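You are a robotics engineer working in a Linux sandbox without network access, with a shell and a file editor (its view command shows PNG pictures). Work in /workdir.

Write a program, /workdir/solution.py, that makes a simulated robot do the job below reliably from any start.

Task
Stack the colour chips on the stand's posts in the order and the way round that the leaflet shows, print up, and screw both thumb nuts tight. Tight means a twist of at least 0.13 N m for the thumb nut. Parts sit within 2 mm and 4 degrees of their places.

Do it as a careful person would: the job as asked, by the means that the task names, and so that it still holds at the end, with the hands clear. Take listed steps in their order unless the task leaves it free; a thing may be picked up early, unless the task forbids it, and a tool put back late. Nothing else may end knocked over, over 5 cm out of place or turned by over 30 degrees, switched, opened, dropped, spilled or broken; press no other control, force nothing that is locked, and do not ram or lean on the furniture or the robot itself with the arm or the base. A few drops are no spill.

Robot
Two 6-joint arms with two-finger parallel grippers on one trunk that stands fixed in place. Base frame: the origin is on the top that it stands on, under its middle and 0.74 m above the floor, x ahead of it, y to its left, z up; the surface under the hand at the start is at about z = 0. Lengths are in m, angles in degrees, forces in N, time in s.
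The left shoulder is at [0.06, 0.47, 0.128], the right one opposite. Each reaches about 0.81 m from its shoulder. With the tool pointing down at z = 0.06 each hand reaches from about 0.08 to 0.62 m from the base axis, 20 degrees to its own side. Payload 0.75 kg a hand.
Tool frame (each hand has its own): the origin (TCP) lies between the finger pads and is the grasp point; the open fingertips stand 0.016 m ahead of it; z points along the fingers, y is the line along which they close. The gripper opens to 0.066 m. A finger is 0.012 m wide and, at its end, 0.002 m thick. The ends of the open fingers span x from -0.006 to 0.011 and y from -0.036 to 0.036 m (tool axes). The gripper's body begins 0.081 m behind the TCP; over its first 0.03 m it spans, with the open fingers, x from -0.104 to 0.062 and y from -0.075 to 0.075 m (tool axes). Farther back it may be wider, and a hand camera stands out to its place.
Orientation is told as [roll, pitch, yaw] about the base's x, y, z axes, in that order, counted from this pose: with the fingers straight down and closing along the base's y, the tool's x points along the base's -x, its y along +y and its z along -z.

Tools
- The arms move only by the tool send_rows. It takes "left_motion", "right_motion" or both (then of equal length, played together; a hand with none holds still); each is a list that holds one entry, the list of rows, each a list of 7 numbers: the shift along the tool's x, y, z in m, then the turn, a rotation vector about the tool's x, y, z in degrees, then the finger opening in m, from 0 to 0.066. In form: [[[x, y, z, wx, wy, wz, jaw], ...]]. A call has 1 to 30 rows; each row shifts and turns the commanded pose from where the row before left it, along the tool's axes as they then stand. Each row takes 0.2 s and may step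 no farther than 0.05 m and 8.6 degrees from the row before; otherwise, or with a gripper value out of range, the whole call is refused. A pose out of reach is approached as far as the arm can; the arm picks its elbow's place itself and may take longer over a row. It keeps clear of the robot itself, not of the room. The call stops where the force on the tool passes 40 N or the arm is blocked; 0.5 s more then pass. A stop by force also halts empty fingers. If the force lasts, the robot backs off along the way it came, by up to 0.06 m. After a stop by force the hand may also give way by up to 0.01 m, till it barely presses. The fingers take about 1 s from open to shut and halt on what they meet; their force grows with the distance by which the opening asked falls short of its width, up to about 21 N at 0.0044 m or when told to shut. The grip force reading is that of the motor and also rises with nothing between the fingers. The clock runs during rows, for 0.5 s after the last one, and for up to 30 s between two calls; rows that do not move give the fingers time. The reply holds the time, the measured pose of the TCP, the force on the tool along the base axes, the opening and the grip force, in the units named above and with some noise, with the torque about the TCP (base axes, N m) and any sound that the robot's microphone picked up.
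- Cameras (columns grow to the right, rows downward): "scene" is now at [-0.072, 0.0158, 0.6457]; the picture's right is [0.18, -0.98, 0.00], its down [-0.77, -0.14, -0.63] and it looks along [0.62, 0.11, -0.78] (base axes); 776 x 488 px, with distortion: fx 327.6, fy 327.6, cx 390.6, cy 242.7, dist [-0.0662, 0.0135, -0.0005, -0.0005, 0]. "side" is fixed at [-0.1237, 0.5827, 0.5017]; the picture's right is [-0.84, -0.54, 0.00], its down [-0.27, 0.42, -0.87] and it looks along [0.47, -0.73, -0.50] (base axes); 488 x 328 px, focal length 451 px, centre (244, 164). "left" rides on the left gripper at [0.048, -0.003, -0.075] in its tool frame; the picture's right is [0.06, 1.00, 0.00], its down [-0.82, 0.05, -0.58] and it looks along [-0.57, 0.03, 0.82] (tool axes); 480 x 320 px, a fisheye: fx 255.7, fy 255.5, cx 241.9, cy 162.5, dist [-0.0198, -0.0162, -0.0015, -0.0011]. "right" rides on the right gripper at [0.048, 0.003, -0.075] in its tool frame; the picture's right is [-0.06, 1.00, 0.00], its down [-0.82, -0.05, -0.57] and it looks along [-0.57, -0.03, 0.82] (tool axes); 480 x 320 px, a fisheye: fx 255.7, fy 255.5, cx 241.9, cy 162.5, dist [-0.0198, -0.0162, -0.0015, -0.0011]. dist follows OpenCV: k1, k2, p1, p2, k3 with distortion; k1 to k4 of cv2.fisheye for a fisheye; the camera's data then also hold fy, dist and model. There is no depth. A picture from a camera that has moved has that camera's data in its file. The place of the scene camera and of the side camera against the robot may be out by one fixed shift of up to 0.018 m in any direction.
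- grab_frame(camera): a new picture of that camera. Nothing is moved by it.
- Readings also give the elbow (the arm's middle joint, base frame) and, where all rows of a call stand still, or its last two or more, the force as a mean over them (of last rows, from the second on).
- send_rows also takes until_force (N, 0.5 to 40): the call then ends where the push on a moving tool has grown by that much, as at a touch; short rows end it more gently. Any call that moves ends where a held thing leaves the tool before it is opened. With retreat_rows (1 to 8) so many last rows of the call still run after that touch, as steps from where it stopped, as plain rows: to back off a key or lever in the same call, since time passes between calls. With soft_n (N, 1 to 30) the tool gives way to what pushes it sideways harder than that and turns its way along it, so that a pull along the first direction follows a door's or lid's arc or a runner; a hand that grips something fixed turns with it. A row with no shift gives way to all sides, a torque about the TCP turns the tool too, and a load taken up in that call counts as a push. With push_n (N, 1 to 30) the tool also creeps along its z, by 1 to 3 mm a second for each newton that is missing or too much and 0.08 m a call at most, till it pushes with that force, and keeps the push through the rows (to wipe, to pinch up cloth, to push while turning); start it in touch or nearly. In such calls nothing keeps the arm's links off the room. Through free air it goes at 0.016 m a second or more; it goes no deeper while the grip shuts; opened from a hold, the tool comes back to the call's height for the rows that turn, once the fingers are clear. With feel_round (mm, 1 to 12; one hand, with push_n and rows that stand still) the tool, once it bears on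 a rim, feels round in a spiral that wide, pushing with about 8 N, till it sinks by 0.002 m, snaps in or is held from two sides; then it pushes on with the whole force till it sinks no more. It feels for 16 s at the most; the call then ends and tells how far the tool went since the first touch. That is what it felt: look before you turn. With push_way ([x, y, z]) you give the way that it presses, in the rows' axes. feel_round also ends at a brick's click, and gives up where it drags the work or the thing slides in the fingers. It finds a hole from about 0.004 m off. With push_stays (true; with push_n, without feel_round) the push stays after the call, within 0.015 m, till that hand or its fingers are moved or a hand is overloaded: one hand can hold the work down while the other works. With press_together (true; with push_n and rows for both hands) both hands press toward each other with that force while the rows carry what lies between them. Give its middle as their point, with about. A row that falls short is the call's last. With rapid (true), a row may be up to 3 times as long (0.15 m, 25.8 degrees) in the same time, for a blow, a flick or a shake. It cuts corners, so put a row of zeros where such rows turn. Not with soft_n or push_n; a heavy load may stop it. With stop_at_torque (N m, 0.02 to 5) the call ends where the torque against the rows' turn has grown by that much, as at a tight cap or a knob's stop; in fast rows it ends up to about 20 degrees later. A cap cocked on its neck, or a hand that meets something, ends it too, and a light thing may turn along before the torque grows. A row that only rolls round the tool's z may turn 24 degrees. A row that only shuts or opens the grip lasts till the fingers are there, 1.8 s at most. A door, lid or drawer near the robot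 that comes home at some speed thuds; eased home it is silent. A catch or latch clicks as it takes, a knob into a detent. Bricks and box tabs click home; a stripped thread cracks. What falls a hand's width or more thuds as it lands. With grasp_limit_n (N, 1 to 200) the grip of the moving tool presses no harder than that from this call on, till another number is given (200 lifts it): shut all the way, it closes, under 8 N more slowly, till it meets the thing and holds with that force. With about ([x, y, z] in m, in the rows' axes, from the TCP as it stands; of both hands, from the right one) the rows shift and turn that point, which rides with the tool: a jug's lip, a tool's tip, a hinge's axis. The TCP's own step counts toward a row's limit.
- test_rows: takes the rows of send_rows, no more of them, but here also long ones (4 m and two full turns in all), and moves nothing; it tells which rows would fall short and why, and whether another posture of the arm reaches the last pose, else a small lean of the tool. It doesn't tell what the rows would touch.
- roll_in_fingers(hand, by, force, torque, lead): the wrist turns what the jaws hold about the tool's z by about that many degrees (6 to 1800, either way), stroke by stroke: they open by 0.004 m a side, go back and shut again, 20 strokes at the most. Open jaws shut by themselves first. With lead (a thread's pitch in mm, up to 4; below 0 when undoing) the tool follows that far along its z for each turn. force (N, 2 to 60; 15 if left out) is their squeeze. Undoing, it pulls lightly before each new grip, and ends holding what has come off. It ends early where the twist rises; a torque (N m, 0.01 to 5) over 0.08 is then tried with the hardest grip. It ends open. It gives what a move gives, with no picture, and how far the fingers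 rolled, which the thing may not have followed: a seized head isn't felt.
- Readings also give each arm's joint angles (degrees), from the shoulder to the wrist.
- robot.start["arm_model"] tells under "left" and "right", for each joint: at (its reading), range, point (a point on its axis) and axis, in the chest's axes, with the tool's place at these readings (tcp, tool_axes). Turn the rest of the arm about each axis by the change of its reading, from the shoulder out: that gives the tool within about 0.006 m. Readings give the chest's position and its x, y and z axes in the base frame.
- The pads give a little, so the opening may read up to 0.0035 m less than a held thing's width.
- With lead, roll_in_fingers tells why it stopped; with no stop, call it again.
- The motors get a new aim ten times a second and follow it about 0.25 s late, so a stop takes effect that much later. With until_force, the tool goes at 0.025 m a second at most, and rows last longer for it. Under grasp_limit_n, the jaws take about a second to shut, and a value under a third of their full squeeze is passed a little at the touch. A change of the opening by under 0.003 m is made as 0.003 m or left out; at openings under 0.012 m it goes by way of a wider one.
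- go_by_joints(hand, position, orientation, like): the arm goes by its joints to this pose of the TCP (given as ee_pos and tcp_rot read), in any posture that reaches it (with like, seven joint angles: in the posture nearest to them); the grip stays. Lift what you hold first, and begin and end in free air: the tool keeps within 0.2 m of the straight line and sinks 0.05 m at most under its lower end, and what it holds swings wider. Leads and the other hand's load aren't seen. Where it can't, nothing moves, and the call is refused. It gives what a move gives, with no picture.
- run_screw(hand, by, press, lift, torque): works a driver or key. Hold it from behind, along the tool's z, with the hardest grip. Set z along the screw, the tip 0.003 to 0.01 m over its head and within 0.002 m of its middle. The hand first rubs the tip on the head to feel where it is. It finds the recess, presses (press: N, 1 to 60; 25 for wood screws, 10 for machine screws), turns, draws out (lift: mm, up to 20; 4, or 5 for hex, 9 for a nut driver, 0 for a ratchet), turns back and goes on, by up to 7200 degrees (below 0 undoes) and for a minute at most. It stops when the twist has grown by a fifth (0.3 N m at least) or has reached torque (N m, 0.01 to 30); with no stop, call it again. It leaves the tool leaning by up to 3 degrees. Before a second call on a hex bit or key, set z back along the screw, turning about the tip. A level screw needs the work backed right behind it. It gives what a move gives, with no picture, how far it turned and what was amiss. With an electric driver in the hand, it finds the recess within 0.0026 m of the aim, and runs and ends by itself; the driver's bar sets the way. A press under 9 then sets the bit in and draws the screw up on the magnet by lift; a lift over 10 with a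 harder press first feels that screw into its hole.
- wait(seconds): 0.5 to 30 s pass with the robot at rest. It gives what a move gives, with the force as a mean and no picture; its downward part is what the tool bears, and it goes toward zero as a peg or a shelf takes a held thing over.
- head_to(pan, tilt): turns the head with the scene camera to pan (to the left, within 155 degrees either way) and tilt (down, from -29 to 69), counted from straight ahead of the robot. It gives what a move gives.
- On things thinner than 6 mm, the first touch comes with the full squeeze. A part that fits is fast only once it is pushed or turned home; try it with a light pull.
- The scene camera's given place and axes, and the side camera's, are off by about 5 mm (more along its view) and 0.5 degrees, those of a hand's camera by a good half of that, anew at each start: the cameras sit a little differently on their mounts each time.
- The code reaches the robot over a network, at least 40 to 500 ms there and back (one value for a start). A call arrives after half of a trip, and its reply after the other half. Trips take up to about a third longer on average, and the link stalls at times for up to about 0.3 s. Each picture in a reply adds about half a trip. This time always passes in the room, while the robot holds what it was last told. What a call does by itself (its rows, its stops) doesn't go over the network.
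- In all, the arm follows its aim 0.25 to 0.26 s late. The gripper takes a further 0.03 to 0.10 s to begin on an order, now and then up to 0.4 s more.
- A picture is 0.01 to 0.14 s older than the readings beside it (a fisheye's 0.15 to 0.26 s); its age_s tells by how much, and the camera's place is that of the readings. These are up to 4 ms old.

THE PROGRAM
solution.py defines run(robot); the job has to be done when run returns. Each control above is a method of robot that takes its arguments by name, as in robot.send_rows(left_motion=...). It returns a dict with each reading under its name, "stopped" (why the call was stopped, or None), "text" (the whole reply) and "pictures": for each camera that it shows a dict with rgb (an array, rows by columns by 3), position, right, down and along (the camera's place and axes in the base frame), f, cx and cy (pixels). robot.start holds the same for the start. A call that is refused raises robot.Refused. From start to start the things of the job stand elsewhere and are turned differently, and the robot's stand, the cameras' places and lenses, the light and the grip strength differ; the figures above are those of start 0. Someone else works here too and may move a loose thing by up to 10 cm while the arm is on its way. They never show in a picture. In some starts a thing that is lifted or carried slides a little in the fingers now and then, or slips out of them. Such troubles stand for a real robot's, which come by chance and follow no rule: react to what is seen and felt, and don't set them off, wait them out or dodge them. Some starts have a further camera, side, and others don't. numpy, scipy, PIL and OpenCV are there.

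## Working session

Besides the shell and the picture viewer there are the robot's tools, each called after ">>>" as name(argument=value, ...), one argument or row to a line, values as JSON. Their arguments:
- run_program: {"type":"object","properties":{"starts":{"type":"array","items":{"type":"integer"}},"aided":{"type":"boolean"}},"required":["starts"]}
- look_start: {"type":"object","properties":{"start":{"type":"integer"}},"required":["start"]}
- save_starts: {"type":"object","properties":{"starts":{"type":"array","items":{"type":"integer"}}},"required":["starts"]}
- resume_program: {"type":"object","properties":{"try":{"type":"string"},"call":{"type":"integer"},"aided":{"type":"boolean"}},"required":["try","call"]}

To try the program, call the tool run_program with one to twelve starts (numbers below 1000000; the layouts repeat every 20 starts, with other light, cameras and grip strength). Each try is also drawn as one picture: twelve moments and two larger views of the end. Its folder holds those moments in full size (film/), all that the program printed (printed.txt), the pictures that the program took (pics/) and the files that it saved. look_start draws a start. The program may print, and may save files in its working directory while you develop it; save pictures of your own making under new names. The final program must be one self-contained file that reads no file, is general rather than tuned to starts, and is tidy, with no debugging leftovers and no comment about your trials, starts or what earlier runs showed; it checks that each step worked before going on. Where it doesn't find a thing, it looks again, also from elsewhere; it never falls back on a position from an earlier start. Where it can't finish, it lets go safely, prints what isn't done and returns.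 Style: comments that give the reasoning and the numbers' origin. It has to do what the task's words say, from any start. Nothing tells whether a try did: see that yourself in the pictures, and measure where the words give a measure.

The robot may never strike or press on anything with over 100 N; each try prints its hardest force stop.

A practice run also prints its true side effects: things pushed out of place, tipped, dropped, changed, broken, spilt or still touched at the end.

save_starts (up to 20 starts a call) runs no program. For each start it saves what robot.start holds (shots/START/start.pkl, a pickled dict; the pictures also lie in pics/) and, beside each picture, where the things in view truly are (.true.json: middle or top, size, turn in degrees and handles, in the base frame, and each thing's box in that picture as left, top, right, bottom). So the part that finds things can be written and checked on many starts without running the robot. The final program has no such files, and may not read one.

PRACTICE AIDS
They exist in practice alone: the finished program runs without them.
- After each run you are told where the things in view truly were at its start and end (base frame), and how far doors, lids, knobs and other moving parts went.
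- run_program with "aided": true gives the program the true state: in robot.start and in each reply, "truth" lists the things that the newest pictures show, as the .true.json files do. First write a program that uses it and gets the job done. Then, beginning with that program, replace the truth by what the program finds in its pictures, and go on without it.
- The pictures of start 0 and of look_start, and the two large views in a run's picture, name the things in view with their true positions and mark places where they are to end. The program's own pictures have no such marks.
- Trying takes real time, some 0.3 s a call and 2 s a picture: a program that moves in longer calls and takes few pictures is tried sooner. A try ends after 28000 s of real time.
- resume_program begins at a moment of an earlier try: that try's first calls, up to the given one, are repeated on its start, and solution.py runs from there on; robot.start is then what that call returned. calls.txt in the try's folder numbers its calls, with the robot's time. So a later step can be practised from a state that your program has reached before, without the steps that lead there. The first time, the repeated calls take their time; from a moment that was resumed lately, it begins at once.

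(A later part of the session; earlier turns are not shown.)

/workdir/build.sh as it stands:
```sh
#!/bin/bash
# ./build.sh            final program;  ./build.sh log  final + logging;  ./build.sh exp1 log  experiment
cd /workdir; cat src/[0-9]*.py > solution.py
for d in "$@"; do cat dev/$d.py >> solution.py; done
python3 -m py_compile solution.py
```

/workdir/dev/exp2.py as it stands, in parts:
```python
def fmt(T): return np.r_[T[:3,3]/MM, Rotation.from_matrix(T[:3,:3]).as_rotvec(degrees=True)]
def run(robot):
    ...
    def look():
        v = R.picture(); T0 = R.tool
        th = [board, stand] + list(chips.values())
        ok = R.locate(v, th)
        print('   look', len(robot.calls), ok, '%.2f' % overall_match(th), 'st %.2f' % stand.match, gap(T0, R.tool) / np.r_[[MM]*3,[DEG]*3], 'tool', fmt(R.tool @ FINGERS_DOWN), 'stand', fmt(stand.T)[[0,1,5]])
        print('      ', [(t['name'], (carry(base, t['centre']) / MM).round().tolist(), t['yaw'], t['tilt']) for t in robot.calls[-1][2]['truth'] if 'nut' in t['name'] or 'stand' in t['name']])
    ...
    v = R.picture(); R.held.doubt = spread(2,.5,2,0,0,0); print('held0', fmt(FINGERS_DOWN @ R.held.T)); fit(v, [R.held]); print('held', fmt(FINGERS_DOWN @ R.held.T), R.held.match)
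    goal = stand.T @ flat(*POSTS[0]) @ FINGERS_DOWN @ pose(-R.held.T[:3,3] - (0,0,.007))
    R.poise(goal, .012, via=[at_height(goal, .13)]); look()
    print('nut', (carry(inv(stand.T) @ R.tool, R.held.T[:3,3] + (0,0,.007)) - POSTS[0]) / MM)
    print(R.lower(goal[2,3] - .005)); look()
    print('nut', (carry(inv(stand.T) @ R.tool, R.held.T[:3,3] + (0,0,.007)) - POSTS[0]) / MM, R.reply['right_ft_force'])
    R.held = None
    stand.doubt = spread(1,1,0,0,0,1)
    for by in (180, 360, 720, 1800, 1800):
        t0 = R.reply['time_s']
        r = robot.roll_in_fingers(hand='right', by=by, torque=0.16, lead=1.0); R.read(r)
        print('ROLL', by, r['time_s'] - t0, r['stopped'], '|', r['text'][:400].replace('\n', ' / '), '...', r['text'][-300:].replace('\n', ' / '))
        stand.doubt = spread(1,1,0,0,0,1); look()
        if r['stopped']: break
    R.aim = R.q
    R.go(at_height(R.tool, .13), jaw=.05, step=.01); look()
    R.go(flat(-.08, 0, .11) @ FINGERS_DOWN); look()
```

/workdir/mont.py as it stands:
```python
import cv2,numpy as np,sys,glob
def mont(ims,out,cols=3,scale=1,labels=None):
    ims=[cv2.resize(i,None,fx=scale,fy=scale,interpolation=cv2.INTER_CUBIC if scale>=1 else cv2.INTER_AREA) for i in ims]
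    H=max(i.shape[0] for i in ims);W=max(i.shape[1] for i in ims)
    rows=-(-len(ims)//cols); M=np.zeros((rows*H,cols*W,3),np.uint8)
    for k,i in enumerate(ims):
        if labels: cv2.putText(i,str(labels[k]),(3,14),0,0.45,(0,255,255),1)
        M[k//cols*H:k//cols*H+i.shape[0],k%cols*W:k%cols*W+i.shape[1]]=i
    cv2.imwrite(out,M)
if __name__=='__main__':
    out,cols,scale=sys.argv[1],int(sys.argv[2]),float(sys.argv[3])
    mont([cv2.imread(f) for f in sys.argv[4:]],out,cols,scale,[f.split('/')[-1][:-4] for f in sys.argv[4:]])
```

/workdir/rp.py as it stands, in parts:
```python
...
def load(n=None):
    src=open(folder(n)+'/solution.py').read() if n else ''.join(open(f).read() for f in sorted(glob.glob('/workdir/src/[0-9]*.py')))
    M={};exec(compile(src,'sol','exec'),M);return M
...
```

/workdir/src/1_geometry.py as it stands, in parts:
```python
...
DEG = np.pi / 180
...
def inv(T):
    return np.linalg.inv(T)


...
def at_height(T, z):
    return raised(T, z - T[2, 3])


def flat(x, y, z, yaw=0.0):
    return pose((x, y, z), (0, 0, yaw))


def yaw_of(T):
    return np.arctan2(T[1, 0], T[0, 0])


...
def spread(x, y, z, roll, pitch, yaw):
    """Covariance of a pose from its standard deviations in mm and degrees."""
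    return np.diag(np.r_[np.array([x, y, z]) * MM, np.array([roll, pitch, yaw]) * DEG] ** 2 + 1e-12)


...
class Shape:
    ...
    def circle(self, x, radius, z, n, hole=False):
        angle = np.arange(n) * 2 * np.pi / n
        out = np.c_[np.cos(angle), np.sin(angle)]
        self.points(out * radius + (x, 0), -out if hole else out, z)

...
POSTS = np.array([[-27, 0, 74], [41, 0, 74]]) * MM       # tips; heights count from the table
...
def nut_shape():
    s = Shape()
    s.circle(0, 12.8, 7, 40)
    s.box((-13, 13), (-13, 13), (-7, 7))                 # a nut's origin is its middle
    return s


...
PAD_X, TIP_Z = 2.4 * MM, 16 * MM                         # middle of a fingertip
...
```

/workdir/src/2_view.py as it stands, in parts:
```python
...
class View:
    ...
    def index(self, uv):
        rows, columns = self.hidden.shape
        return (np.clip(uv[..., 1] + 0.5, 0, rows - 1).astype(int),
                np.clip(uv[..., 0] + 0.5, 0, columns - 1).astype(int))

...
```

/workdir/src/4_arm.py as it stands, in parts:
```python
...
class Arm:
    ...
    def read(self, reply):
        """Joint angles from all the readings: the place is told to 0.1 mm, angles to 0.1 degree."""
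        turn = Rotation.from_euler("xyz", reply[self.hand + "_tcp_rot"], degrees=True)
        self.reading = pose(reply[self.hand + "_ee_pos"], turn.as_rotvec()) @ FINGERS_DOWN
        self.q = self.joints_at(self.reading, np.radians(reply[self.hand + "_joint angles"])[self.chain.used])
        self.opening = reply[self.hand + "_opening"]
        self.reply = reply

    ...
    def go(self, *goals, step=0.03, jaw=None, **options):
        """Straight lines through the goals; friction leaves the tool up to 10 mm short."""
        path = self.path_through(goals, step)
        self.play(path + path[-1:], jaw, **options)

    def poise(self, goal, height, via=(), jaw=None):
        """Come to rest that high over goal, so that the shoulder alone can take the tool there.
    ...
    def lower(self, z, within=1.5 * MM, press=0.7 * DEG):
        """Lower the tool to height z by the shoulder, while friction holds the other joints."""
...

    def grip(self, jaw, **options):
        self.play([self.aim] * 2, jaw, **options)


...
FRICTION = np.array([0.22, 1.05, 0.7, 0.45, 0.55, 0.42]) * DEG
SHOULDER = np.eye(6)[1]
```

```bash
cd /workdir; for s in 0 4 6 9; do echo == $s; ls -l --time-style=full-iso runs/007_start$s/printed.txt runs/007_start$s/solution.py; grep -v '^$' runs/007_start$s/printed.txt | cut -c1-420 | tail -n +11 | grep -v '^       \[' ; done | head -150
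```

```text
== 0
-rw-r--r-- 1 agent agent 12109 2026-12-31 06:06:50.743580497 +0000 runs/007_start0/printed.txt
-rw-r--r-- 1 agent agent 33587 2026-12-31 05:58:35.861982051 +0000 runs/007_start0/solution.py
   look 18 True 0.91 st 0.87 [-0.96  1.51  0.74  0.01 -0.04 -0.09] tool [-189.27   44.2   113.69   -0.72    0.11   -0.18] stand [-12.83  -0.32  -0.01]
   look 20 True 0.85 st 0.77 [ 0.34  0.31 -0.35 -0.07 -0.03  0.01] tool [-186.06   49.16   42.97    2.87   -0.98    0.05] stand [-12.86  -0.36  -0.01]
True
   look 22 True 0.72 st 0.45 [ 0.12 -0.23 -0.16 -0.07 -0.02  0.01] tool [-186.92   44.17   18.95   -0.06   -0.39    0.07] stand [-12.88  -0.36  -0.01]
0.0247 20.5
   look 24 True 0.65 st 0.67 [-0.02  0.01  0.05  0.01  0.    0.01] tool [-186.97   44.39   18.9    -0.01   -0.4     0.09] stand [-12.88  -0.36  -0.02]
held0 [ -1.77   0.   -11.84   0.05   0.39  -0.13]
held [ -0.84  -0.08 -14.49   0.05   0.39  -0.13] 0.88
   look 28 True 0.92 st 0.97 [-0.02  0.05  0.35  0.13 -0.04 -0.06] tool [-37.34   0.36 108.42   1.4   -0.65  -0.1 ] stand [-12.69  -0.32  -0.05]
nut [ 1.75  1.1  12.93]
True
   look 30 True 0.93 st 0.95 [ 0.08  0.02 -0.13  0.01 -0.    0.  ] tool [-37.43   0.15  91.05  -0.13   0.25  -0.1 ] stand [-12.63  -0.31  -0.07]
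nut [ 1.26  0.3  -4.44] [-1.1, -1.0, 1.9]
ROLL 180 24.39999999999999 None | time_s: 75.1 / left_ee_pos: [0.25, 0.3803, 0.2493] / left_tcp_rot: [-0.4, -0.2, -0.1] / left_ft_force: [-0.2, -1.3, 0.3] / left_mean force: [0.14, -0.17, -0.1] / left_moment: [0.02, -0.01, 0.0] / left_opening: 0.0661 / left_finger_force: 0.1 / left_joint angles: [24.9, -28.3, 0.0, 112.8, 0.3, 95.2, 24.9] / left_elbow: [-0.021, 0.508, 0.42] / right_ee_pos: [0.3082, -0.0588, 0.0902] / 
   look 32 True 0.89 st 0.76 [-0.34 -0.39  0.15  0.12  0.03  0.15] tool [-40.07  -0.55  90.79  -0.94   0.37 -57.86] stand [-13.2   -0.66   0.37]
ROLL 360 72.30000000000001 None | time_s: 147.4 / left_ee_pos: [0.25, 0.3804, 0.2494] / left_tcp_rot: [-0.4, -0.2, -0.1] / left_ft_force: [-0.2, 0.0, 0.5] / left_mean force: [0.03, 0.03, 0.08] / left_moment: [0.03, -0.01, 0.01] / left_opening: 0.0661 / left_finger_force: 0.1 / left_joint angles: [24.9, -28.3, 0.0, 112.8, 0.3, 95.2, 24.8] / left_elbow: [-0.021, 0.508, 0.42] / right_ee_pos: [0.3089, -0.0594, 0.072] / r
   look 34 True 0.96 st 0.89 [ 0.32 -0.01 -0.09  0.07 -0.01 -0.07] tool [-38.79  -1.48  72.3   -1.87   1.58 -99.41] stand [-13.16  -0.99   0.32]
ROLL 720 61.29999999999998 None | time_s: 208.7 / left_ee_pos: [0.25, 0.3804, 0.2494] / left_tcp_rot: [-0.4, -0.2, -0.1] / left_ft_force: [0.3, -0.5, -0.6] / left_mean force: [0.07, 0.0, 0.13] / left_moment: [-0.02, 0.01, 0.05] / left_opening: 0.0661 / left_finger_force: 0.1 / left_joint angles: [24.9, -28.3, 0.0, 112.8, 0.3, 95.2, 24.8] / left_elbow: [-0.021, 0.508, 0.42] / right_ee_pos: [0.3086, -0.0583, 0.0725] / 
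   look 36 True 0.95 st 0.84 [-0.   -0.36  0.18  0.03 -0.01 -0.01] tool [-39.31  -0.16  73.07  -2.14   1.73 -88.71] stand [-13.3   -1.45   0.6 ]
ROLL 1800 75.0 None | time_s: 283.7 / left_ee_pos: [0.25, 0.3804, 0.2494] / left_tcp_rot: [-0.4, -0.2, -0.1] / left_ft_force: [-0.3, -0.7, -0.6] / left_mean force: [-0.02, -0.05, -0.04] / left_moment: [0.0, 0.02, -0.02] / left_opening: 0.0661 / left_finger_force: 0.1 / left_joint angles: [24.9, -28.3, 0.0, 112.8, 0.3, 95.2, 24.8] / left_elbow: [-0.021, 0.508, 0.42] / right_ee_pos: [0.308, -0.0607, 0.0704] / right_tcp
   look 38 True 0.96 st 0.87 [ 0.08  0.26  0.08 -0.   -0.    0.02] tool [-39.97  -2.7   70.92  -2.17   1.1  -87.71] stand [-13.33  -1.2    0.56]
ROLL 1800 64.5 None | time_s: 348.2 / left_ee_pos: [0.25, 0.3804, 0.2494] / left_tcp_rot: [-0.4, -0.2, -0.1] / left_ft_force: [-1.0, -0.3, 0.2] / left_mean force: [0.0, -0.11, -0.11] / left_moment: [0.01, -0.01, 0.0] / left_opening: 0.0661 / left_finger_force: 0.0 / left_joint angles: [24.9, -28.3, 0.0, 112.8, 0.3, 95.2, 24.8] / left_elbow: [-0.021, 0.508, 0.42] / right_ee_pos: [0.3081, -0.0597, 0.0734] / right_tcp_r
   look 40 True 0.95 st 0.84 [ 0.01  0.09  0.05  0.05 -0.02  0.  ] tool [-39.68  -1.57  74.13  -2.44   1.34 -85.28] stand [-13.6   -1.65   0.76]
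   look 42 True 0.95 st 0.86 [-0.01 -0.33 -0.11 -0.06  0.03 -0.03] tool [-40.65  -3.58 117.74  -4.16   0.94 -85.1 ] stand [-13.66  -1.59   0.72]
   look 44 True 0.84 st 0.77 [-0.33 -0.66 -0.13  0.1  -0.1  -0.02] tool [-79.54  -0.67 104.1   -0.62   0.42   0.01] stand [-13.46  -1.38   0.68]
cpu 3
== 4
-rw-r--r-- 1 agent agent  8918 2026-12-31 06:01:14.909987864 +0000 runs/007_start4/printed.txt
-rw-r--r-- 1 agent agent 33587 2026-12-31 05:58:36.346234275 +0000 runs/007_start4/solution.py
   look 18 True 0.84 st 0.81 [-0.85 -1.36 -1.47 -0.14 -0.14  0.14] tool [-242.84  -46.02  114.12   -0.74   -0.46   -0.32] stand [-12.9   -0.51   0.02]
   look 20 True 0.89 st 0.91 [ 0.27 -0.67  0.3   0.09 -0.01 -0.09] tool [-241.75  -39.73   44.18    3.87   -0.94    0.06] stand [-12.94  -0.53   0.04]
True
   look 22 True 0.97 st 0.95 [ 0.05  0.17  0.05  0.02 -0.01  0.02] tool [-242.02  -45.08   18.82    0.35   -0.53   -0.23] stand [-12.95  -0.53   0.04]
0.0245 26.7
   look 24 True 0.87 st 0.76 [ 0.01 -0.06  0.01 -0.   -0.    0.  ] tool [-242.06  -45.15   18.75    0.32   -0.53   -0.22] stand [-12.95  -0.53   0.04]
held0 [ -1.8    0.   -11.73  -0.27   0.53   0.23]
held [ -0.01   0.06 -14.66  -0.27   0.53   0.23] 0.8
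   look 28 True 0.86 st 0.92 [ 0.19  0.42  0.13 -0.19 -0.03 -0.22] tool [-39.13   1.28 106.39   1.19  -0.67  -0.18] stand [-12.88  -0.49  -0.01]
nut [ 1.    2.27 10.74]
True
   look 30 True 0.89 st 0.91 [-0.13  0.06  0.29 -0.03  0.04  0.01] tool [-39.32  -0.34  91.76  -0.53   0.25  -0.18] stand [-12.86  -0.45  -0.04]
nut [ 0.44 -0.05 -3.9 ] [-1.9, -3.0, 1.7]
ROLL 180 19.0 None | time_s: 75.5 / left_ee_pos: [0.2484, 0.3801, 0.2504] / left_tcp_rot: [-0.4, 0.0, 0.0] / left_ft_force: [-0.1, 0.1, -0.1] / left_mean force: [0.47, -0.37, 0.17] / left_moment: [0.0, -0.02, 0.0] / left_opening: 0.0659 / left_finger_force: 0.2 / left_joint angles: [25.1, -28.4, 0.0, 112.7, 0.4, 95.6, 25.1] / left_elbow: [-0.022, 0.5081, 0.42] / right_ee_pos: [0.3031, -0.0503, 0.0876] / right_tcp_rot
   look 32 True 0.85 st 0.88 [-0.11 -0.12 -0.09  0.02  0.04  0.02] tool [-40.62   0.17  90.11  -1.     0.16 -28.52] stand [-12.97  -0.52  -0.02]
ROLL 360 39.900000000000006 the arm has no room for the strokes | time_s: 115.4 / left_ee_pos: [0.2484, 0.3801, 0.2505] / left_tcp_rot: [-0.5, 0.0, 0.0] / left_ft_force: [0.3, -0.8, 0.9] / left_moment: [0.02, -0.04, 0.02] / left_opening: 0.0659 / left_finger_force: 0.0 / left_joint angles: [25.1, -28.4, 0.0, 112.7, 0.4, 95.6, 25.1] / left_elbow: [-0.022, 0.5081, 0.42] / right_ee_pos: [0.3031, -0.0515, 0.0846] / right
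   look 34 True 0.86 st 0.69 [ 1.56 -0.47  1.23  0.41  0.28 -0.08] tool [ -38.33   -1.48   88.82   -1.44    0.94 -113.57] stand [-11.13  -1.27   0.28]
Traceback (most recent call last):
  File "solution.py", line 721, in run
    try: _run(r)
         ~~~~^^^
  File "solution.py", line 696, in run
    R.go(at_height(R.tool, .13), jaw=.05, step=.01); look()
    ~~~~^^^^^^^^^^^^^^^^^^^^^^^^^^^^^^^^^^^^^^^^^^^
  File "solution.py", line 610, in go
    path = self.path_through(goals, step)
  File "solution.py", line 604, in path_through
    raise Trouble("out of the %s hand's reach" % self.hand)
<run_path>.Trouble: out of the right hand's reach
cpu 2
== 6
-rw-r--r-- 1 agent agent 12169 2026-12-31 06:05:30.659289110 +0000 runs/007_start6/printed.txt
-rw-r--r-- 1 agent agent 33587 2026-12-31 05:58:36.482839147 +0000 runs/007_start6/solution.py
   look 18 True 0.88 st 0.85 [ 0.42 -0.25 -0.17 -0.01  0.1  -0.23] tool [-130.47  -21.13  116.7    -0.69   -0.05   -0.7 ] stand [-12.9   -0.52   0.03]
   look 20 True 0.82 st 0.79 [-0.75 -0.02  0.5  -0.01  0.09  0.03] tool [-127.7   -13.97   54.62    4.05   -2.39   -0.09] stand [-12.91  -0.52  -0.01]
True
   look 22 True 0.85 st 0.83 [ 0.17  0.2  -0.08 -0.03  0.1   0.01] tool [-131.11  -20.32   26.04   -0.19   -0.13    0.02] stand [-12.96  -0.51  -0.04]
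0.0249 31.1
   look 24 True 0.88 st 0.85 [-0.18  0.06  0.26 -0.03  0.03 -0.02] tool [-131.34  -20.     26.03   -0.2    -0.01    0.04] stand [-12.98  -0.51  -0.05]
held0 [ -1.03   0.   -10.94   0.15   0.03  -0.  ]
held [  0.56  -0.21 -12.58   0.15   0.03  -0.  ] 0.9166666666666666
   look 28 True 0.89 st 0.84 [ 0.18 -0.02 -0.55  0.01 -0.29 -0.03] tool [-40.64   0.22 105.     1.14  -1.44   0.11] stand [-12.82  -0.5   -0.06]
nut [ 0.23  0.88 11.44]
True
   look 30 True 0.89 st 0.83 [-0.14  0.12  0.12 -0.01 -0.02  0.03] tool [-40.4   -0.13  89.1   -0.4   -0.19   0.06] stand [-12.73  -0.46   0.01]
nut [-0.04 -0.01 -4.48] [-2.3, -2.2, 3.3]
ROLL 180 24.10000000000001 None | time_s: 69.9 / left_ee_pos: [0.249, 0.3809, 0.2492] / left_tcp_rot: [-0.5, 0.0, 0.3] / left_ft_force: [0.8, 0.3, 0.6] / left_mean force: [0.49, -0.34, 0.1] / left_moment: [-0.01, -0.01, 0.0] / left_opening: 0.066 / left_finger_force: 0.0 / left_joint angles: [24.8, -28.4, 0.0, 112.9, 0.5, 95.4, 25.1] / left_elbow: [-0.022, 0.5081, 0.4201] / right_ee_pos: [0.3064, -0.1564, 0.0883] / r
   look 32 True 0.86 st 0.75 [-0.18 -0.47 -0.19  0.15  0.15  0.15] tool [-40.53   0.44  89.32  -0.54  -0.38 -57.88] stand [-13.07  -0.47   0.26]
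ROLL 360 27.599999999999994 None | time_s: 97.5 / left_ee_pos: [0.2489, 0.381, 0.2493] / left_tcp_rot: [-0.5, 0.0, 0.3] / left_ft_force: [-0.8, -0.8, -0.5] / left_mean force: [0.12, -0.12, 0.01] / left_moment: [-0.05, -0.01, 0.04] / left_opening: 0.066 / left_finger_force: 0.2 / left_joint angles: [24.8, -28.5, 0.0, 112.9, 0.5, 95.4, 25.1] / left_elbow: [-0.022, 0.5081, 0.4201] / right_ee_pos: [0.3069, -0.1569, 0.087
   look 34 True 0.87 st 0.77 [ 0.13 -0.1   0.1   0.01 -0.02  0.04] tool [-40.2   -0.44  88.6   -0.5   -0.38 -56.98] stand [-13.1   -0.58   0.35]
ROLL 720 57.0 None | time_s: 154.5 / left_ee_pos: [0.2488, 0.3811, 0.2494] / left_tcp_rot: [-0.5, 0.0, 0.3] / left_ft_force: [1.3, 0.6, -0.2] / left_mean force: [0.22, -0.12, 0.06] / left_moment: [-0.01, -0.02, 0.01] / left_opening: 0.066 / left_finger_force: 0.0 / left_joint angles: [24.8, -28.5, 0.0, 112.9, 0.5, 95.4, 25.0] / left_elbow: [-0.022, 0.5081, 0.4201] / right_ee_pos: [0.3066, -0.157, 0.0842] / right_tcp_
   look 36 True 0.90 st 0.80 [-0.03 -0.16 -0.   -0.01 -0.02 -0.02] tool [-40.38  -0.14  85.29  -0.47  -0.43 -55.58] stand [-13.14  -0.59   0.3 ]
ROLL 1800 66.5 None | time_s: 221.0 / left_ee_pos: [0.2488, 0.3811, 0.2494] / left_tcp_rot: [-0.5, 0.0, 0.3] / left_ft_force: [0.2, 0.2, -0.2] / left_mean force: [-0.11, -0.17, -0.11] / left_moment: [-0.02, 0.01, 0.02] / left_opening: 0.066 / left_finger_force: 0.1 / left_joint angles: [24.8, -28.5, 0.0, 112.9, 0.5, 95.4, 25.0] / left_elbow: [-0.022, 0.5081, 0.4201] / right_ee_pos: [0.3067, -0.158, 0.087] / right_tcp
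   look 38 True 0.93 st 0.86 [ 0.6  -0.24  0.03  0.08  0.09 -0.09] tool [ -40.04   -1.96   87.93   -0.35   -0.67 -103.91] stand [-13.06  -1.02   0.21]
ROLL 1800 62.60000000000002 the twist at the wrist rose to the torque asked for | time_s: 283.6 / left_ee_pos: [0.2488, 0.3811, 0.2494] / left_tcp_rot: [-0.5, 0.0, 0.2] / left_ft_force: [-0.8, 0.2, -0.4] / left_mean force: [-0.06, 0.0, -0.01] / left_moment: [0.01, 0.04, -0.03] / left_opening: 0.066 / left_finger_force: 0.1 / left_joint angles: [24.8, -28.5, 0.0, 112.9, 0.5, 95.4, 25.0] / left_elbow: [-0.022, 0.5081, 
   look 40 True 0.88 st 0.86 [ 0.52 -0.38  0.26  0.22  0.12 -0.01] tool [-40.42  -0.65  88.27  -0.49   0.98  64.82] stand [-13.11  -0.56   0.16]
   look 42 True 0.89 st 0.94 [ 0.01  0.15 -0.02  0.05 -0.   -0.02] tool [-41.57  -2.26 121.34  -0.88   2.04  64.79] stand [-13.11  -0.61   0.16]
   look 44 True 0.83 st 0.75 [ 0.48 -0.25 -0.22 -0.06 -0.01  0.03] tool [-77.68  -0.6  106.03  -0.55   0.34   0.29] stand [-13.11  -0.61   0.14]
cpu 3
== 9
-rw-r--r-- 1 agent agent 10034 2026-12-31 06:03:11.693992133 +0000 runs/007_start9/printed.txt
-rw-r--r-- 1 agent agent 33587 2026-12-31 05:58:36.402267512 +0000 runs/007_start9/solution.py
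   look 18 True 0.95 st 0.98 [ 0.52 -1.49 -1.54 -0.18 -0.09 -0.08] tool [-190.14 -103.64  116.35   -0.49   -0.53   -0.74] stand [-12.8   -0.11   0.02]
   look 20 True 0.95 st 0.94 [ 0.33  0.26 -0.79 -0.12  0.01  0.17] tool [-188.63  -94.11   44.54    4.56   -1.88    0.13] stand [-12.79  -0.     0.02]
True
   look 22 True 0.92 st 0.77 [-0.04  0.03 -0.02 -0.    0.03 -0.02] tool [-190.87 -102.24   18.69    0.05   -0.45    0.13] stand [-12.79   0.04   0.01]
0.0245 32.9
   look 24 True 0.94 st 0.00 [-0.05 -0.08  0.09 -0.01 -0.01  0.01] tool [-190.84 -102.23   18.74    0.04   -0.45    0.12] stand [-12.79   0.04   0.01]
held0 [ -2.29   0.   -11.49  -0.05   0.43  -0.09]
held [ -1.11  -0.36 -14.05  -0.05   0.43  -0.09] 0.7391304347826086
   look 28 True 0.96 st 0.95 [-0.26  0.53  0.68  0.09 -0.09 -0.24] tool [-36.98   1.63 106.57   1.3   -0.97  -0.28] stand [-12.69  -0.05   0.  ]
nut [ 1.96  1.8  11.5 ]
True
   look 30 True 0.94 st 0.94 [ 0.15  0.18  0.22 -0.02 -0.01  0.01] tool [-37.78   0.22  90.42  -0.54   0.11  -0.35] stand [-12.66  -0.12   0.04]
nut [ 0.73 -0.19 -4.62] [-4.0, -6.7, -1.1]
ROLL 180 31.800000000000004 None | time_s: 86.2 / left_ee_pos: [0.2494, 0.3795, 0.2498] / left_tcp_rot: [-0.3, -0.2, 0.1] / left_ft_force: [0.9, 0.0, -1.1] / left_mean force: [0.35, -0.4, 0.14] / left_moment: [0.02, 0.03, -0.01] / left_opening: 0.066 / left_finger_force: 0.0 / left_joint angles: [25.3, -28.3, 0.0, 112.7, 0.2, 95.3, 25.3] / left_elbow: [-0.021, 0.5081, 0.4201] / right_ee_pos: [0.3008, -0.0473, 0.0915]
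   look 32 True 0.94 st 0.85 [-0.75 -0.5  -0.34  0.12 -0.04  0.15] tool [-39.33  -2.1   91.48  -1.61  -0.53 -59.74] stand [-12.83  -0.48   0.21]
ROLL 360 64.10000000000001 None | time_s: 150.3 / left_ee_pos: [0.2494, 0.3795, 0.2499] / left_tcp_rot: [-0.3, -0.3, 0.1] / left_ft_force: [0.1, -0.9, 0.2] / left_mean force: [0.05, 0.03, 0.05] / left_moment: [0.02, 0.01, 0.0] / left_opening: 0.066 / left_finger_force: 0.0 / left_joint angles: [25.3, -28.3, 0.0, 112.7, 0.2, 95.3, 25.3] / left_elbow: [-0.021, 0.5081, 0.4201] / right_ee_pos: [0.3002, -0.0458, 0.0947] /
   look 34 True 0.92 st 0.82 [-0.07  0.41  0.07 -0.05  0.03 -0.05] tool [-39.59  -0.24  94.55  -2.06  -0.19 -43.32] stand [-13.25  -0.8    0.76]
ROLL 720 30.599999999999994 the arm has no room for the strokes | time_s: 180.9 / left_ee_pos: [0.2493, 0.3795, 0.2499] / left_tcp_rot: [-0.3, -0.3, 0.0] / left_ft_force: [-0.6, 0.1, 0.5] / left_moment: [-0.02, 0.0, 0.01] / left_opening: 0.066 / left_finger_force: 0.0 / left_joint angles: [25.3, -28.3, 0.0, 112.7, 0.2, 95.3, 25.3] / left_elbow: [-0.021, 0.5081, 0.4201] / right_ee_pos: [0.2997, -0.0454, 0.0926] / righ
   look 36 True 0.91 st 0.81 [ 0.44 -0.78  0.03  0.12  0.05  0.25] tool [-39.94  -0.8   92.58  -2.04  -1.43 -92.8 ] stand [-13.28  -1.41   0.75]
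   look 38 True 0.93 st 0.85 [-0.18  0.02 -0.24 -0.04  0.02 -0.24] tool [-40.12  -1.87 118.95  -3.75  -2.09 -93.13] stand [-13.37  -1.36   0.77]
   look 40 True 0.90 st 0.81 [-0.51 -0.5   0.36  0.22 -0.03 -0.06] tool [-77.3   -0.2  104.09  -0.82   0.08  -0.81] stand [-13.2   -1.05   0.71]
cpu 3
```

```bash
cd /workdir
python3 - <<'E'
import pickle,numpy as np
for s in (0,4,6,9):
    D=pickle.load(open(f'runs/007_start{s}/log.pkl','rb'));print('==',s)
    for i,(n,k,r) in enumerate(D['calls']):
        if n=='roll_in_fingers':
            print(k['by'],[l for l in r['text'].split('\n') if not l.startswith(('left_','chest','head','right_e','right_tcp'))])
        if n=='grab_frame' and i>26:
            print('    ',[(t['name'],t['centre'],t['yaw'],t['tilt'],t['foot_top_z']) for t in r['truth'] if 'nut' in t['name'] and t['centre'][2]>.03])
print(D['start']['arm_model']['right']['range'])
E
P=$(ls runs/007_start6/pics/*right.png | tail -n 12); python3 mont.py v/a.png 3 1 $P
```

```text
== 0
     [('thumb nut', [0.306, -0.054, 0.096], -42.0, 1, [0.089, 0.104])]
     [('thumb nut', [0.305, -0.055, 0.079], -42.0, 1, [0.071, 0.086])]
180 ['time_s: 75.1', 'right_ft_force: [1.4, 3.0, -1.0]', 'right_mean force: [2.1, 3.3, -0.43]', 'right_moment: [0.22, -0.03, 0.03]', 'right_opening: 0.0389', 'right_finger_force: 0.0', 'right_joint angles: [59.1, 28.4, 0.0, 75.8, -0.4, 77.4, 119.7]', 'fingers rolled: 180.0', 'strokes: 4']
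     [('thumb nut', [0.305, -0.055, 0.078], 139.0, 0, [0.07, 0.085])]
360 ['time_s: 147.4', 'right_ft_force: [-1.6, -3.2, 1.5]', 'right_mean force: [-1.83, -2.35, 1.77]', 'right_moment: [0.12, -0.15, 0.05]', 'right_opening: 0.0661', 'right_finger_force: 0.0', 'right_joint angles: [58.3, 29.7, 0.0, 77.3, 1.2, 75.0, 160.0]', 'fingers rolled: 326.0', 'strokes: 4']
     [('thumb nut', [0.305, -0.055, 0.077], 168.0, 0, [0.069, 0.084])]
720 ['time_s: 208.7', 'right_ft_force: [3.5, 5.7, 1.8]', 'right_mean force: [2.78, 4.37, 1.8]', 'right_moment: [-0.11, 0.17, 0.02]', 'right_opening: 0.0542', 'right_finger_force: 0.0', 'right_joint angles: [58.4, 30.1, 0.0, 76.5, 1.3, 75.8, 149.4]', 'fingers rolled: 350.0', 'strokes: 6']
     [('thumb nut', [0.305, -0.056, 0.076], 179.0, 0, [0.069, 0.083])]
1800 ['time_s: 283.7', 'right_ft_force: [-1.1, -1.2, -0.1]', 'right_mean force: [-0.63, -1.65, 0.25]', 'right_moment: [0.07, 0.05, -0.01]', 'right_opening: 0.0655', 'right_finger_force: 0.0', 'right_joint angles: [58.5, 29.8, 0.0, 77.4, 0.7, 75.3, 148.7]', 'fingers rolled: 480.0', 'strokes: 6']
     [('thumb nut', [0.305, -0.056, 0.074], 67.0, 0, [0.067, 0.081])]
1800 ['time_s: 348.2', 'right_ft_force: [3.1, 5.2, 1.7]', 'right_mean force: [2.18, 2.83, 0.79]', 'right_moment: [-0.16, 0.14, -0.01]', 'right_opening: 0.0349', 'right_finger_force: 0.2', 'right_joint angles: [58.5, 30.1, 0.0, 76.4, 0.9, 76.4, 146.2]', 'fingers rolled: 241.0', 'strokes: 8']
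     [('thumb nut', [0.304, -0.056, 0.074], -170.0, 0, [0.067, 0.081])]
     [('thumb nut', [0.304, -0.056, 0.074], -170.0, 0, [0.067, 0.081])]
     [('thumb nut', [0.304, -0.056, 0.074], -170.0, 0, [0.067, 0.081])]
== 4
     [('thumb nut', [0.305, -0.053, 0.094], -140.0, 1, [0.086, 0.101])]
     [('thumb nut', [0.305, -0.055, 0.079], -136.0, 1, [0.072, 0.087])]
180 ['time_s: 75.5', 'right_ft_force: [-2.7, -3.9, -1.8]', 'right_mean force: [-1.19, -2.73, -0.54]', 'right_moment: [0.23, -0.02, 0.03]', 'right_opening: 0.0385', 'right_finger_force: 0.1', 'right_joint angles: [60.4, 28.1, 0.0, 76.8, -1.3, 74.7, 90.7]', 'fingers rolled: 180.0', 'strokes: 3']
     [('thumb nut', [0.305, -0.055, 0.078], 45.0, 0, [0.07, 0.085])]
360 ['time_s: 115.4', 'right_ft_force: [-1.7, -1.6, 0.3]', 'right_moment: [0.16, 0.02, 0.05]', 'right_opening: 0.0252', 'right_finger_force: 13.1', 'right_joint angles: [60.1, 28.1, 0.0, 77.3, -0.6, 74.3, 174.9]', 'fingers rolled: 222.0', 'strokes: 5', 'stopped: the arm has no room for the strokes']
     [('thumb nut', [0.305, -0.055, 0.077], -175.0, 0, [0.07, 0.084])]
== 6
     [('thumb nut', [0.304, -0.154, 0.095], 57.0, 2, [0.087, 0.102])]
     [('thumb nut', [0.305, -0.155, 0.079], 46.0, 6, [0.07, 0.088])]
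180 ['time_s: 69.9', 'right_ft_force: [0.6, 1.6, -0.6]', 'right_mean force: [0.54, 1.3, -0.3]', 'right_moment: [0.08, -0.02, 0.04]', 'right_opening: 0.0385', 'right_finger_force: 0.1', 'right_joint angles: [52.5, 13.8, 0.0, 99.3, -1.4, 68.8, 106.8]', 'fingers rolled: 180.0', 'strokes: 4']
     [('thumb nut', [0.305, -0.155, 0.078], -132.0, 0, [0.071, 0.085])]
360 ['time_s: 97.5', 'right_ft_force: [2.7, 2.7, 1.7]', 'right_mean force: [2.26, 2.55, 1.23]', 'right_moment: [-0.14, 0.14, -0.03]', 'right_opening: 0.0385', 'right_finger_force: 0.0', 'right_joint angles: [52.4, 13.7, 0.0, 99.5, -1.4, 68.6, 105.8]', 'fingers rolled: 360.0', 'strokes: 3']
     [('thumb nut', [0.305, -0.155, 0.077], -131.0, 0, [0.07, 0.084])]
720 ['time_s: 154.5', 'right_ft_force: [1.4, 1.6, 0.3]', 'right_mean force: [0.64, 0.33, 0.44]', 'right_moment: [-0.16, 0.16, 0.01]', 'right_opening: 0.0587', 'right_finger_force: 0.2', 'right_joint angles: [52.5, 14.0, 0.0, 99.8, -1.5, 68.0, 104.5]', 'fingers rolled: 720.0', 'strokes: 5']
     [('thumb nut', [0.305, -0.155, 0.075], -130.0, 0, [0.068, 0.082])]
1800 ['time_s: 221.0', 'right_ft_force: [3.0, 2.9, 1.8]', 'right_mean force: [2.41, 3.12, 1.49]', 'right_moment: [-0.2, 0.22, -0.04]', 'right_opening: 0.066', 'right_finger_force: 0.0', 'right_joint angles: [52.3, 13.6, 0.0, 99.8, -1.2, 68.4, 152.4]', 'fingers rolled: 590.0', 'strokes: 4']
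     [('thumb nut', [0.305, -0.155, 0.073], 1.0, 0, [0.066, 0.08])]
1800 ['time_s: 283.6', 'right_ft_force: [0.1, -0.4, -1.1]', 'right_mean force: [0.0, -0.24, -0.29]', 'right_moment: [0.11, 0.0, -0.04]', 'right_opening: 0.066', 'right_finger_force: 0.0', 'right_joint angles: [52.4, 13.8, 0.0, 99.5, -1.4, 68.6, -16.2]', 'fingers rolled: 424.0', 'strokes: 5', 'stopped: the twist at the wrist rose to the torque asked for']
     [('thumb nut', [0.305, -0.155, 0.072], -41.0, 0, [0.065, 0.079])]
     [('thumb nut', [0.305, -0.155, 0.072], -41.0, 0, [0.065, 0.079])]
     [('thumb nut', [0.305, -0.155, 0.072], -41.0, 0, [0.065, 0.079])]
== 9
     [('thumb nut', [0.306, -0.053, 0.094], -45.0, 1, [0.087, 0.102])]
     [('thumb nut', [0.305, -0.055, 0.078], -45.0, 0, [0.071, 0.085])]
180 ['time_s: 86.2', 'right_ft_force: [0.2, 0.9, -0.1]', 'right_mean force: [-0.91, -2.09, -0.57]', 'right_moment: [-0.12, 0.22, -0.03]', 'right_opening: 0.0589', 'right_finger_force: 0.1', 'right_joint angles: [59.8, 27.3, 0.0, 77.4, 1.3, 73.7, 117.9]', 'fingers rolled: 180.0', 'strokes: 4']
     [('thumb nut', [0.305, -0.055, 0.078], 136.0, 0, [0.07, 0.085])]
360 ['time_s: 150.3', 'right_ft_force: [-5.3, -10.1, -1.4]', 'right_mean force: [-4.34, -7.73, -1.8]', 'right_moment: [0.25, -0.08, -0.01]', 'right_opening: 0.0394', 'right_finger_force: 0.1', 'right_joint angles: [60.0, 27.6, 0.0, 76.2, 1.3, 74.9, 101.5]', 'fingers rolled: 360.0', 'strokes: 7']
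     [('thumb nut', [0.305, -0.056, 0.077], 140.0, 0, [0.069, 0.084])]
720 ['time_s: 180.9', 'right_ft_force: [-4.9, -6.2, 0.1]', 'right_moment: [0.23, -0.03, -0.01]', 'right_opening: 0.0254', 'right_finger_force: 12.3', 'right_joint angles: [60.2, 27.8, 0.0, 76.4, 0.9, 74.6, 151.2]', 'fingers rolled: 86.0', 'strokes: 4', 'stopped: the arm has no room for the strokes']
     [('thumb nut', [0.305, -0.056, 0.076], 52.0, 0, [0.069, 0.083])]
     [('thumb nut', [0.305, -0.056, 0.076], 52.0, 0, [0.069, 0.083])]
     [('thumb nut', [0.305, -0.056, 0.076], 52.0, 0, [0.069, 0.083])]
[[-175.0, 175.0], [-104.0, 70.0], [0.0, 0.0], [2.0, 178.0], [-175.0, 175.0], [-105.0, 126.0], [-175.0, 175.0]]
```

View /workdir/v/a.png

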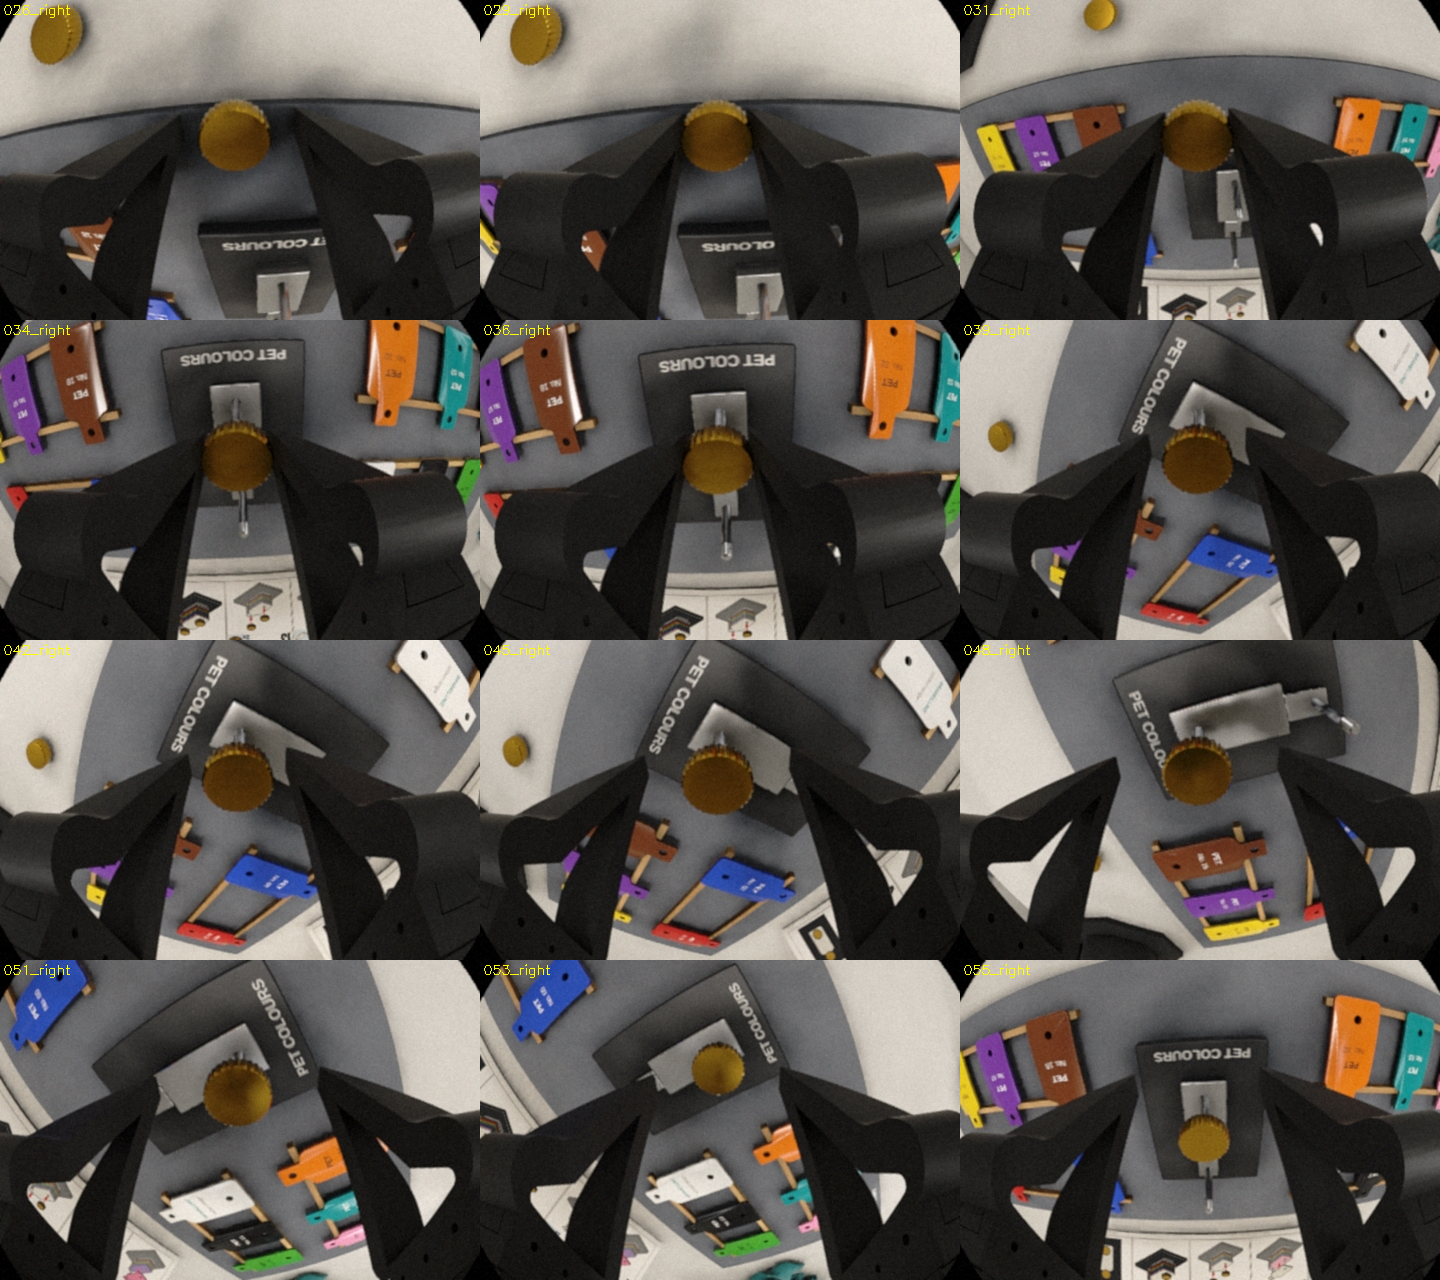

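```bash
cd /workdir
python3 - <<'E'
import cv2,glob,numpy as np
from mont import mont
ims=[]
for s in (0,9,4):
    fs=sorted(glob.glob(f'runs/007_start{s}/pics/*right.png'))
    for k in (7,9,12,13):
        im=cv2.imread(fs[k]); ims.append((255*(im[70:190,180:310]/255)**.7).astype(np.uint8))
mont(ims,'v/a.png',4,3)
E
```

```text
(no output)
```

View /workdir/v/a.png

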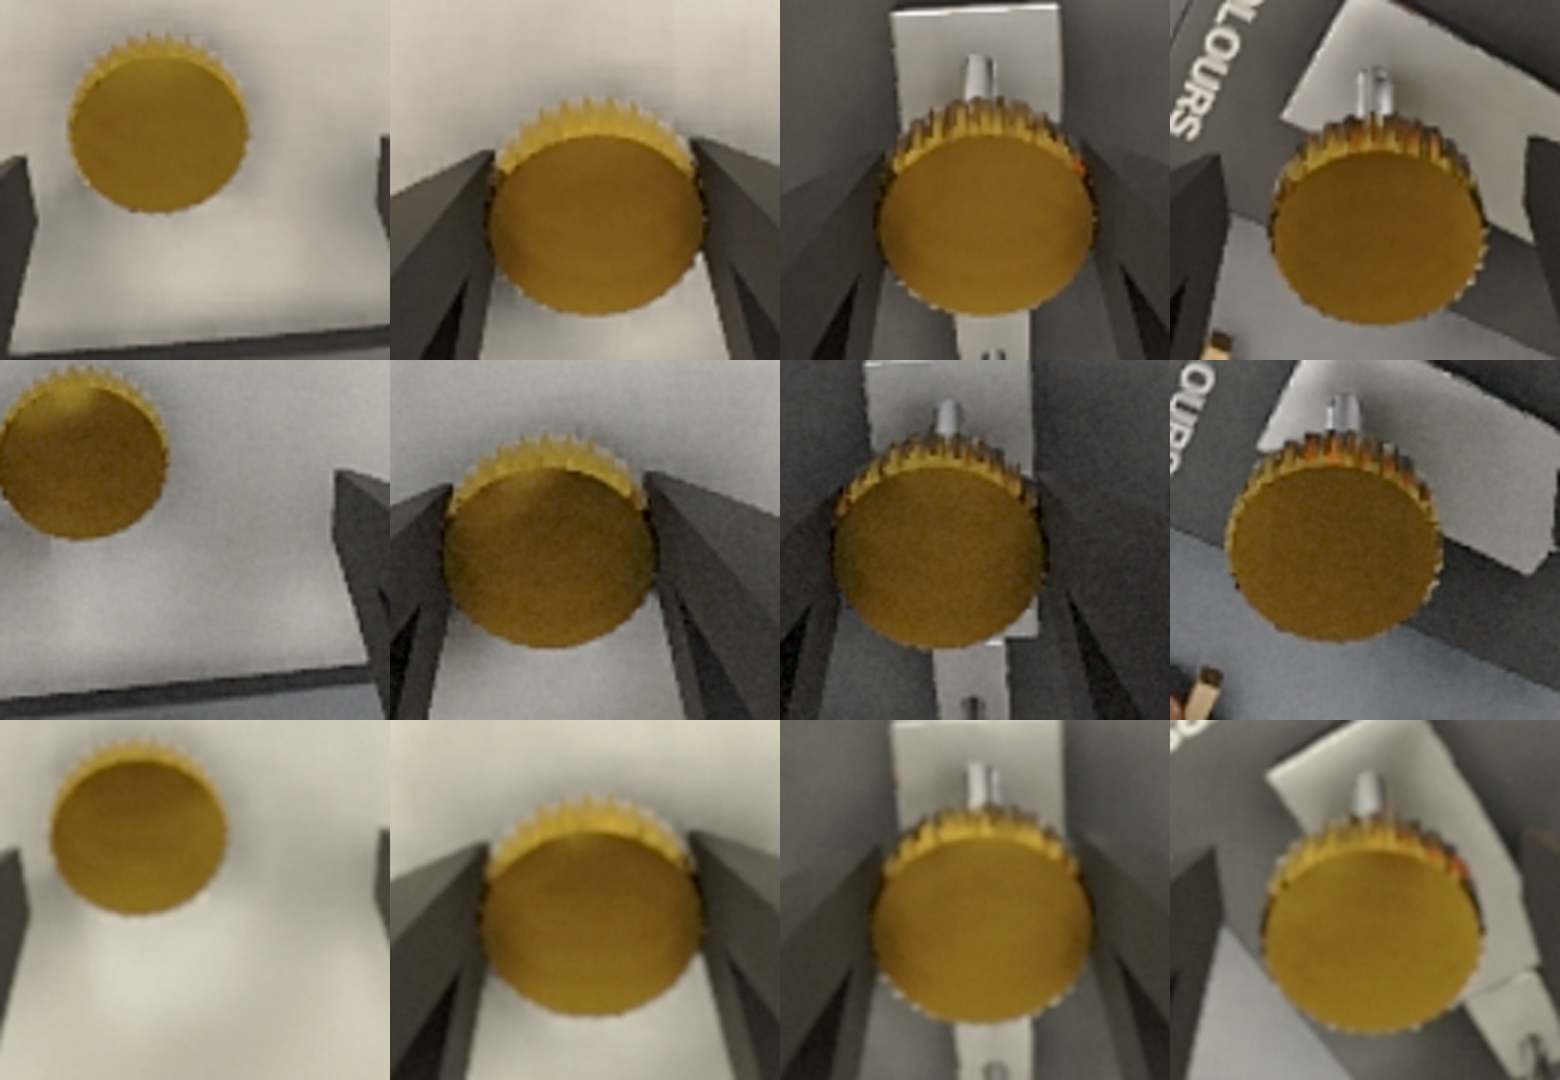

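```bash
cd /workdir && python3 - <<'E'
s=open('src/1_geometry.py').read()
s=s.replace("s.circle(0, 12.8, 7, 40)","s.circle(0, 12.4, 7, 40)")
open('src/1_geometry.py','w').write(s)
s=open('src/4_arm.py').read()
s=s.replace('''    def grip(self, jaw''','''    def roll(self, angle, jaw, rate=23 * DEG, **options):
        """Set the fingers, then turn the last joint alone."""
        n = int(abs(angle) / rate) + 1
        rows = [[0, 0, 0, 0, 0, turn / DEG, jaw] for turn in [0] + [angle / n] * n + [0]]
        self.read(self.robot.send_rows(**{self.hand + "_motion": [rows]}, **options))
        self.aim = self.q if self.reply["stopped"] else self.aim + WRIST * angle
        self.jaw = jaw

    def grip(self, jaw''')
s=s.replace("SHOULDER = np.eye(6)[1]","SHOULDER, WRIST = np.eye(6)[[1, 5]]")
open('src/4_arm.py','w').write(s)
s=open('dev/exp2.py').read()
a=s.index("    for by in (180"); b=s.index("    R.go(at_height(R.tool, .13), jaw=.05")
s=s[:a]+'''    def tell(tag): print(tag, '%.0f' % (total / DEG), 't %.1f' % R.reply['time_s'], 'lead', (R.aim - R.q) / DEG, 'M', R.reply['right_moment'], 'F', R.reply['right_ft_force'], 'op', R.opening, 'tool', fmt(inv(stand.T @ flat(*POSTS[0])) @ R.tool)[:3], R.reply['stopped'], R.reply.get('sound'), R.reply.get('sounds'))
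    total = 0; first = True
    while total < 5.6 * 360 * DEG - .01:
        a = min(160 * DEG - R.aim[5], 5.6 * 360 * DEG - total)
        R.roll(a, 0); total += a; tell('fwd')
        R.roll(-150 * DEG - R.aim[5], .038); tell('back')
        if first: R.lower(.068 + TIP_Z); first = False; tell('low')
        stand.doubt = spread(1,1,0,0,0,1); look()
    while R.aim[5] < 160 * DEG:
        lead = (R.aim - R.q)[5] / DEG
        a = (15 if lead < 1.2 else 4) * DEG
        R.roll(a, 0, 5 * DEG); total += a; tell('slow')
        if lead > 1.2: stand.doubt = spread(1,1,0,0,0,3); look()
        if abs(yaw_of(stand.T)) > 12 * DEG or lead > 12: break
    R.grip(.045)
'''+s[b:]
open('dev/exp3.py','w').write(s)
E
./build.sh exp3 log
```

```text
(no output)
```

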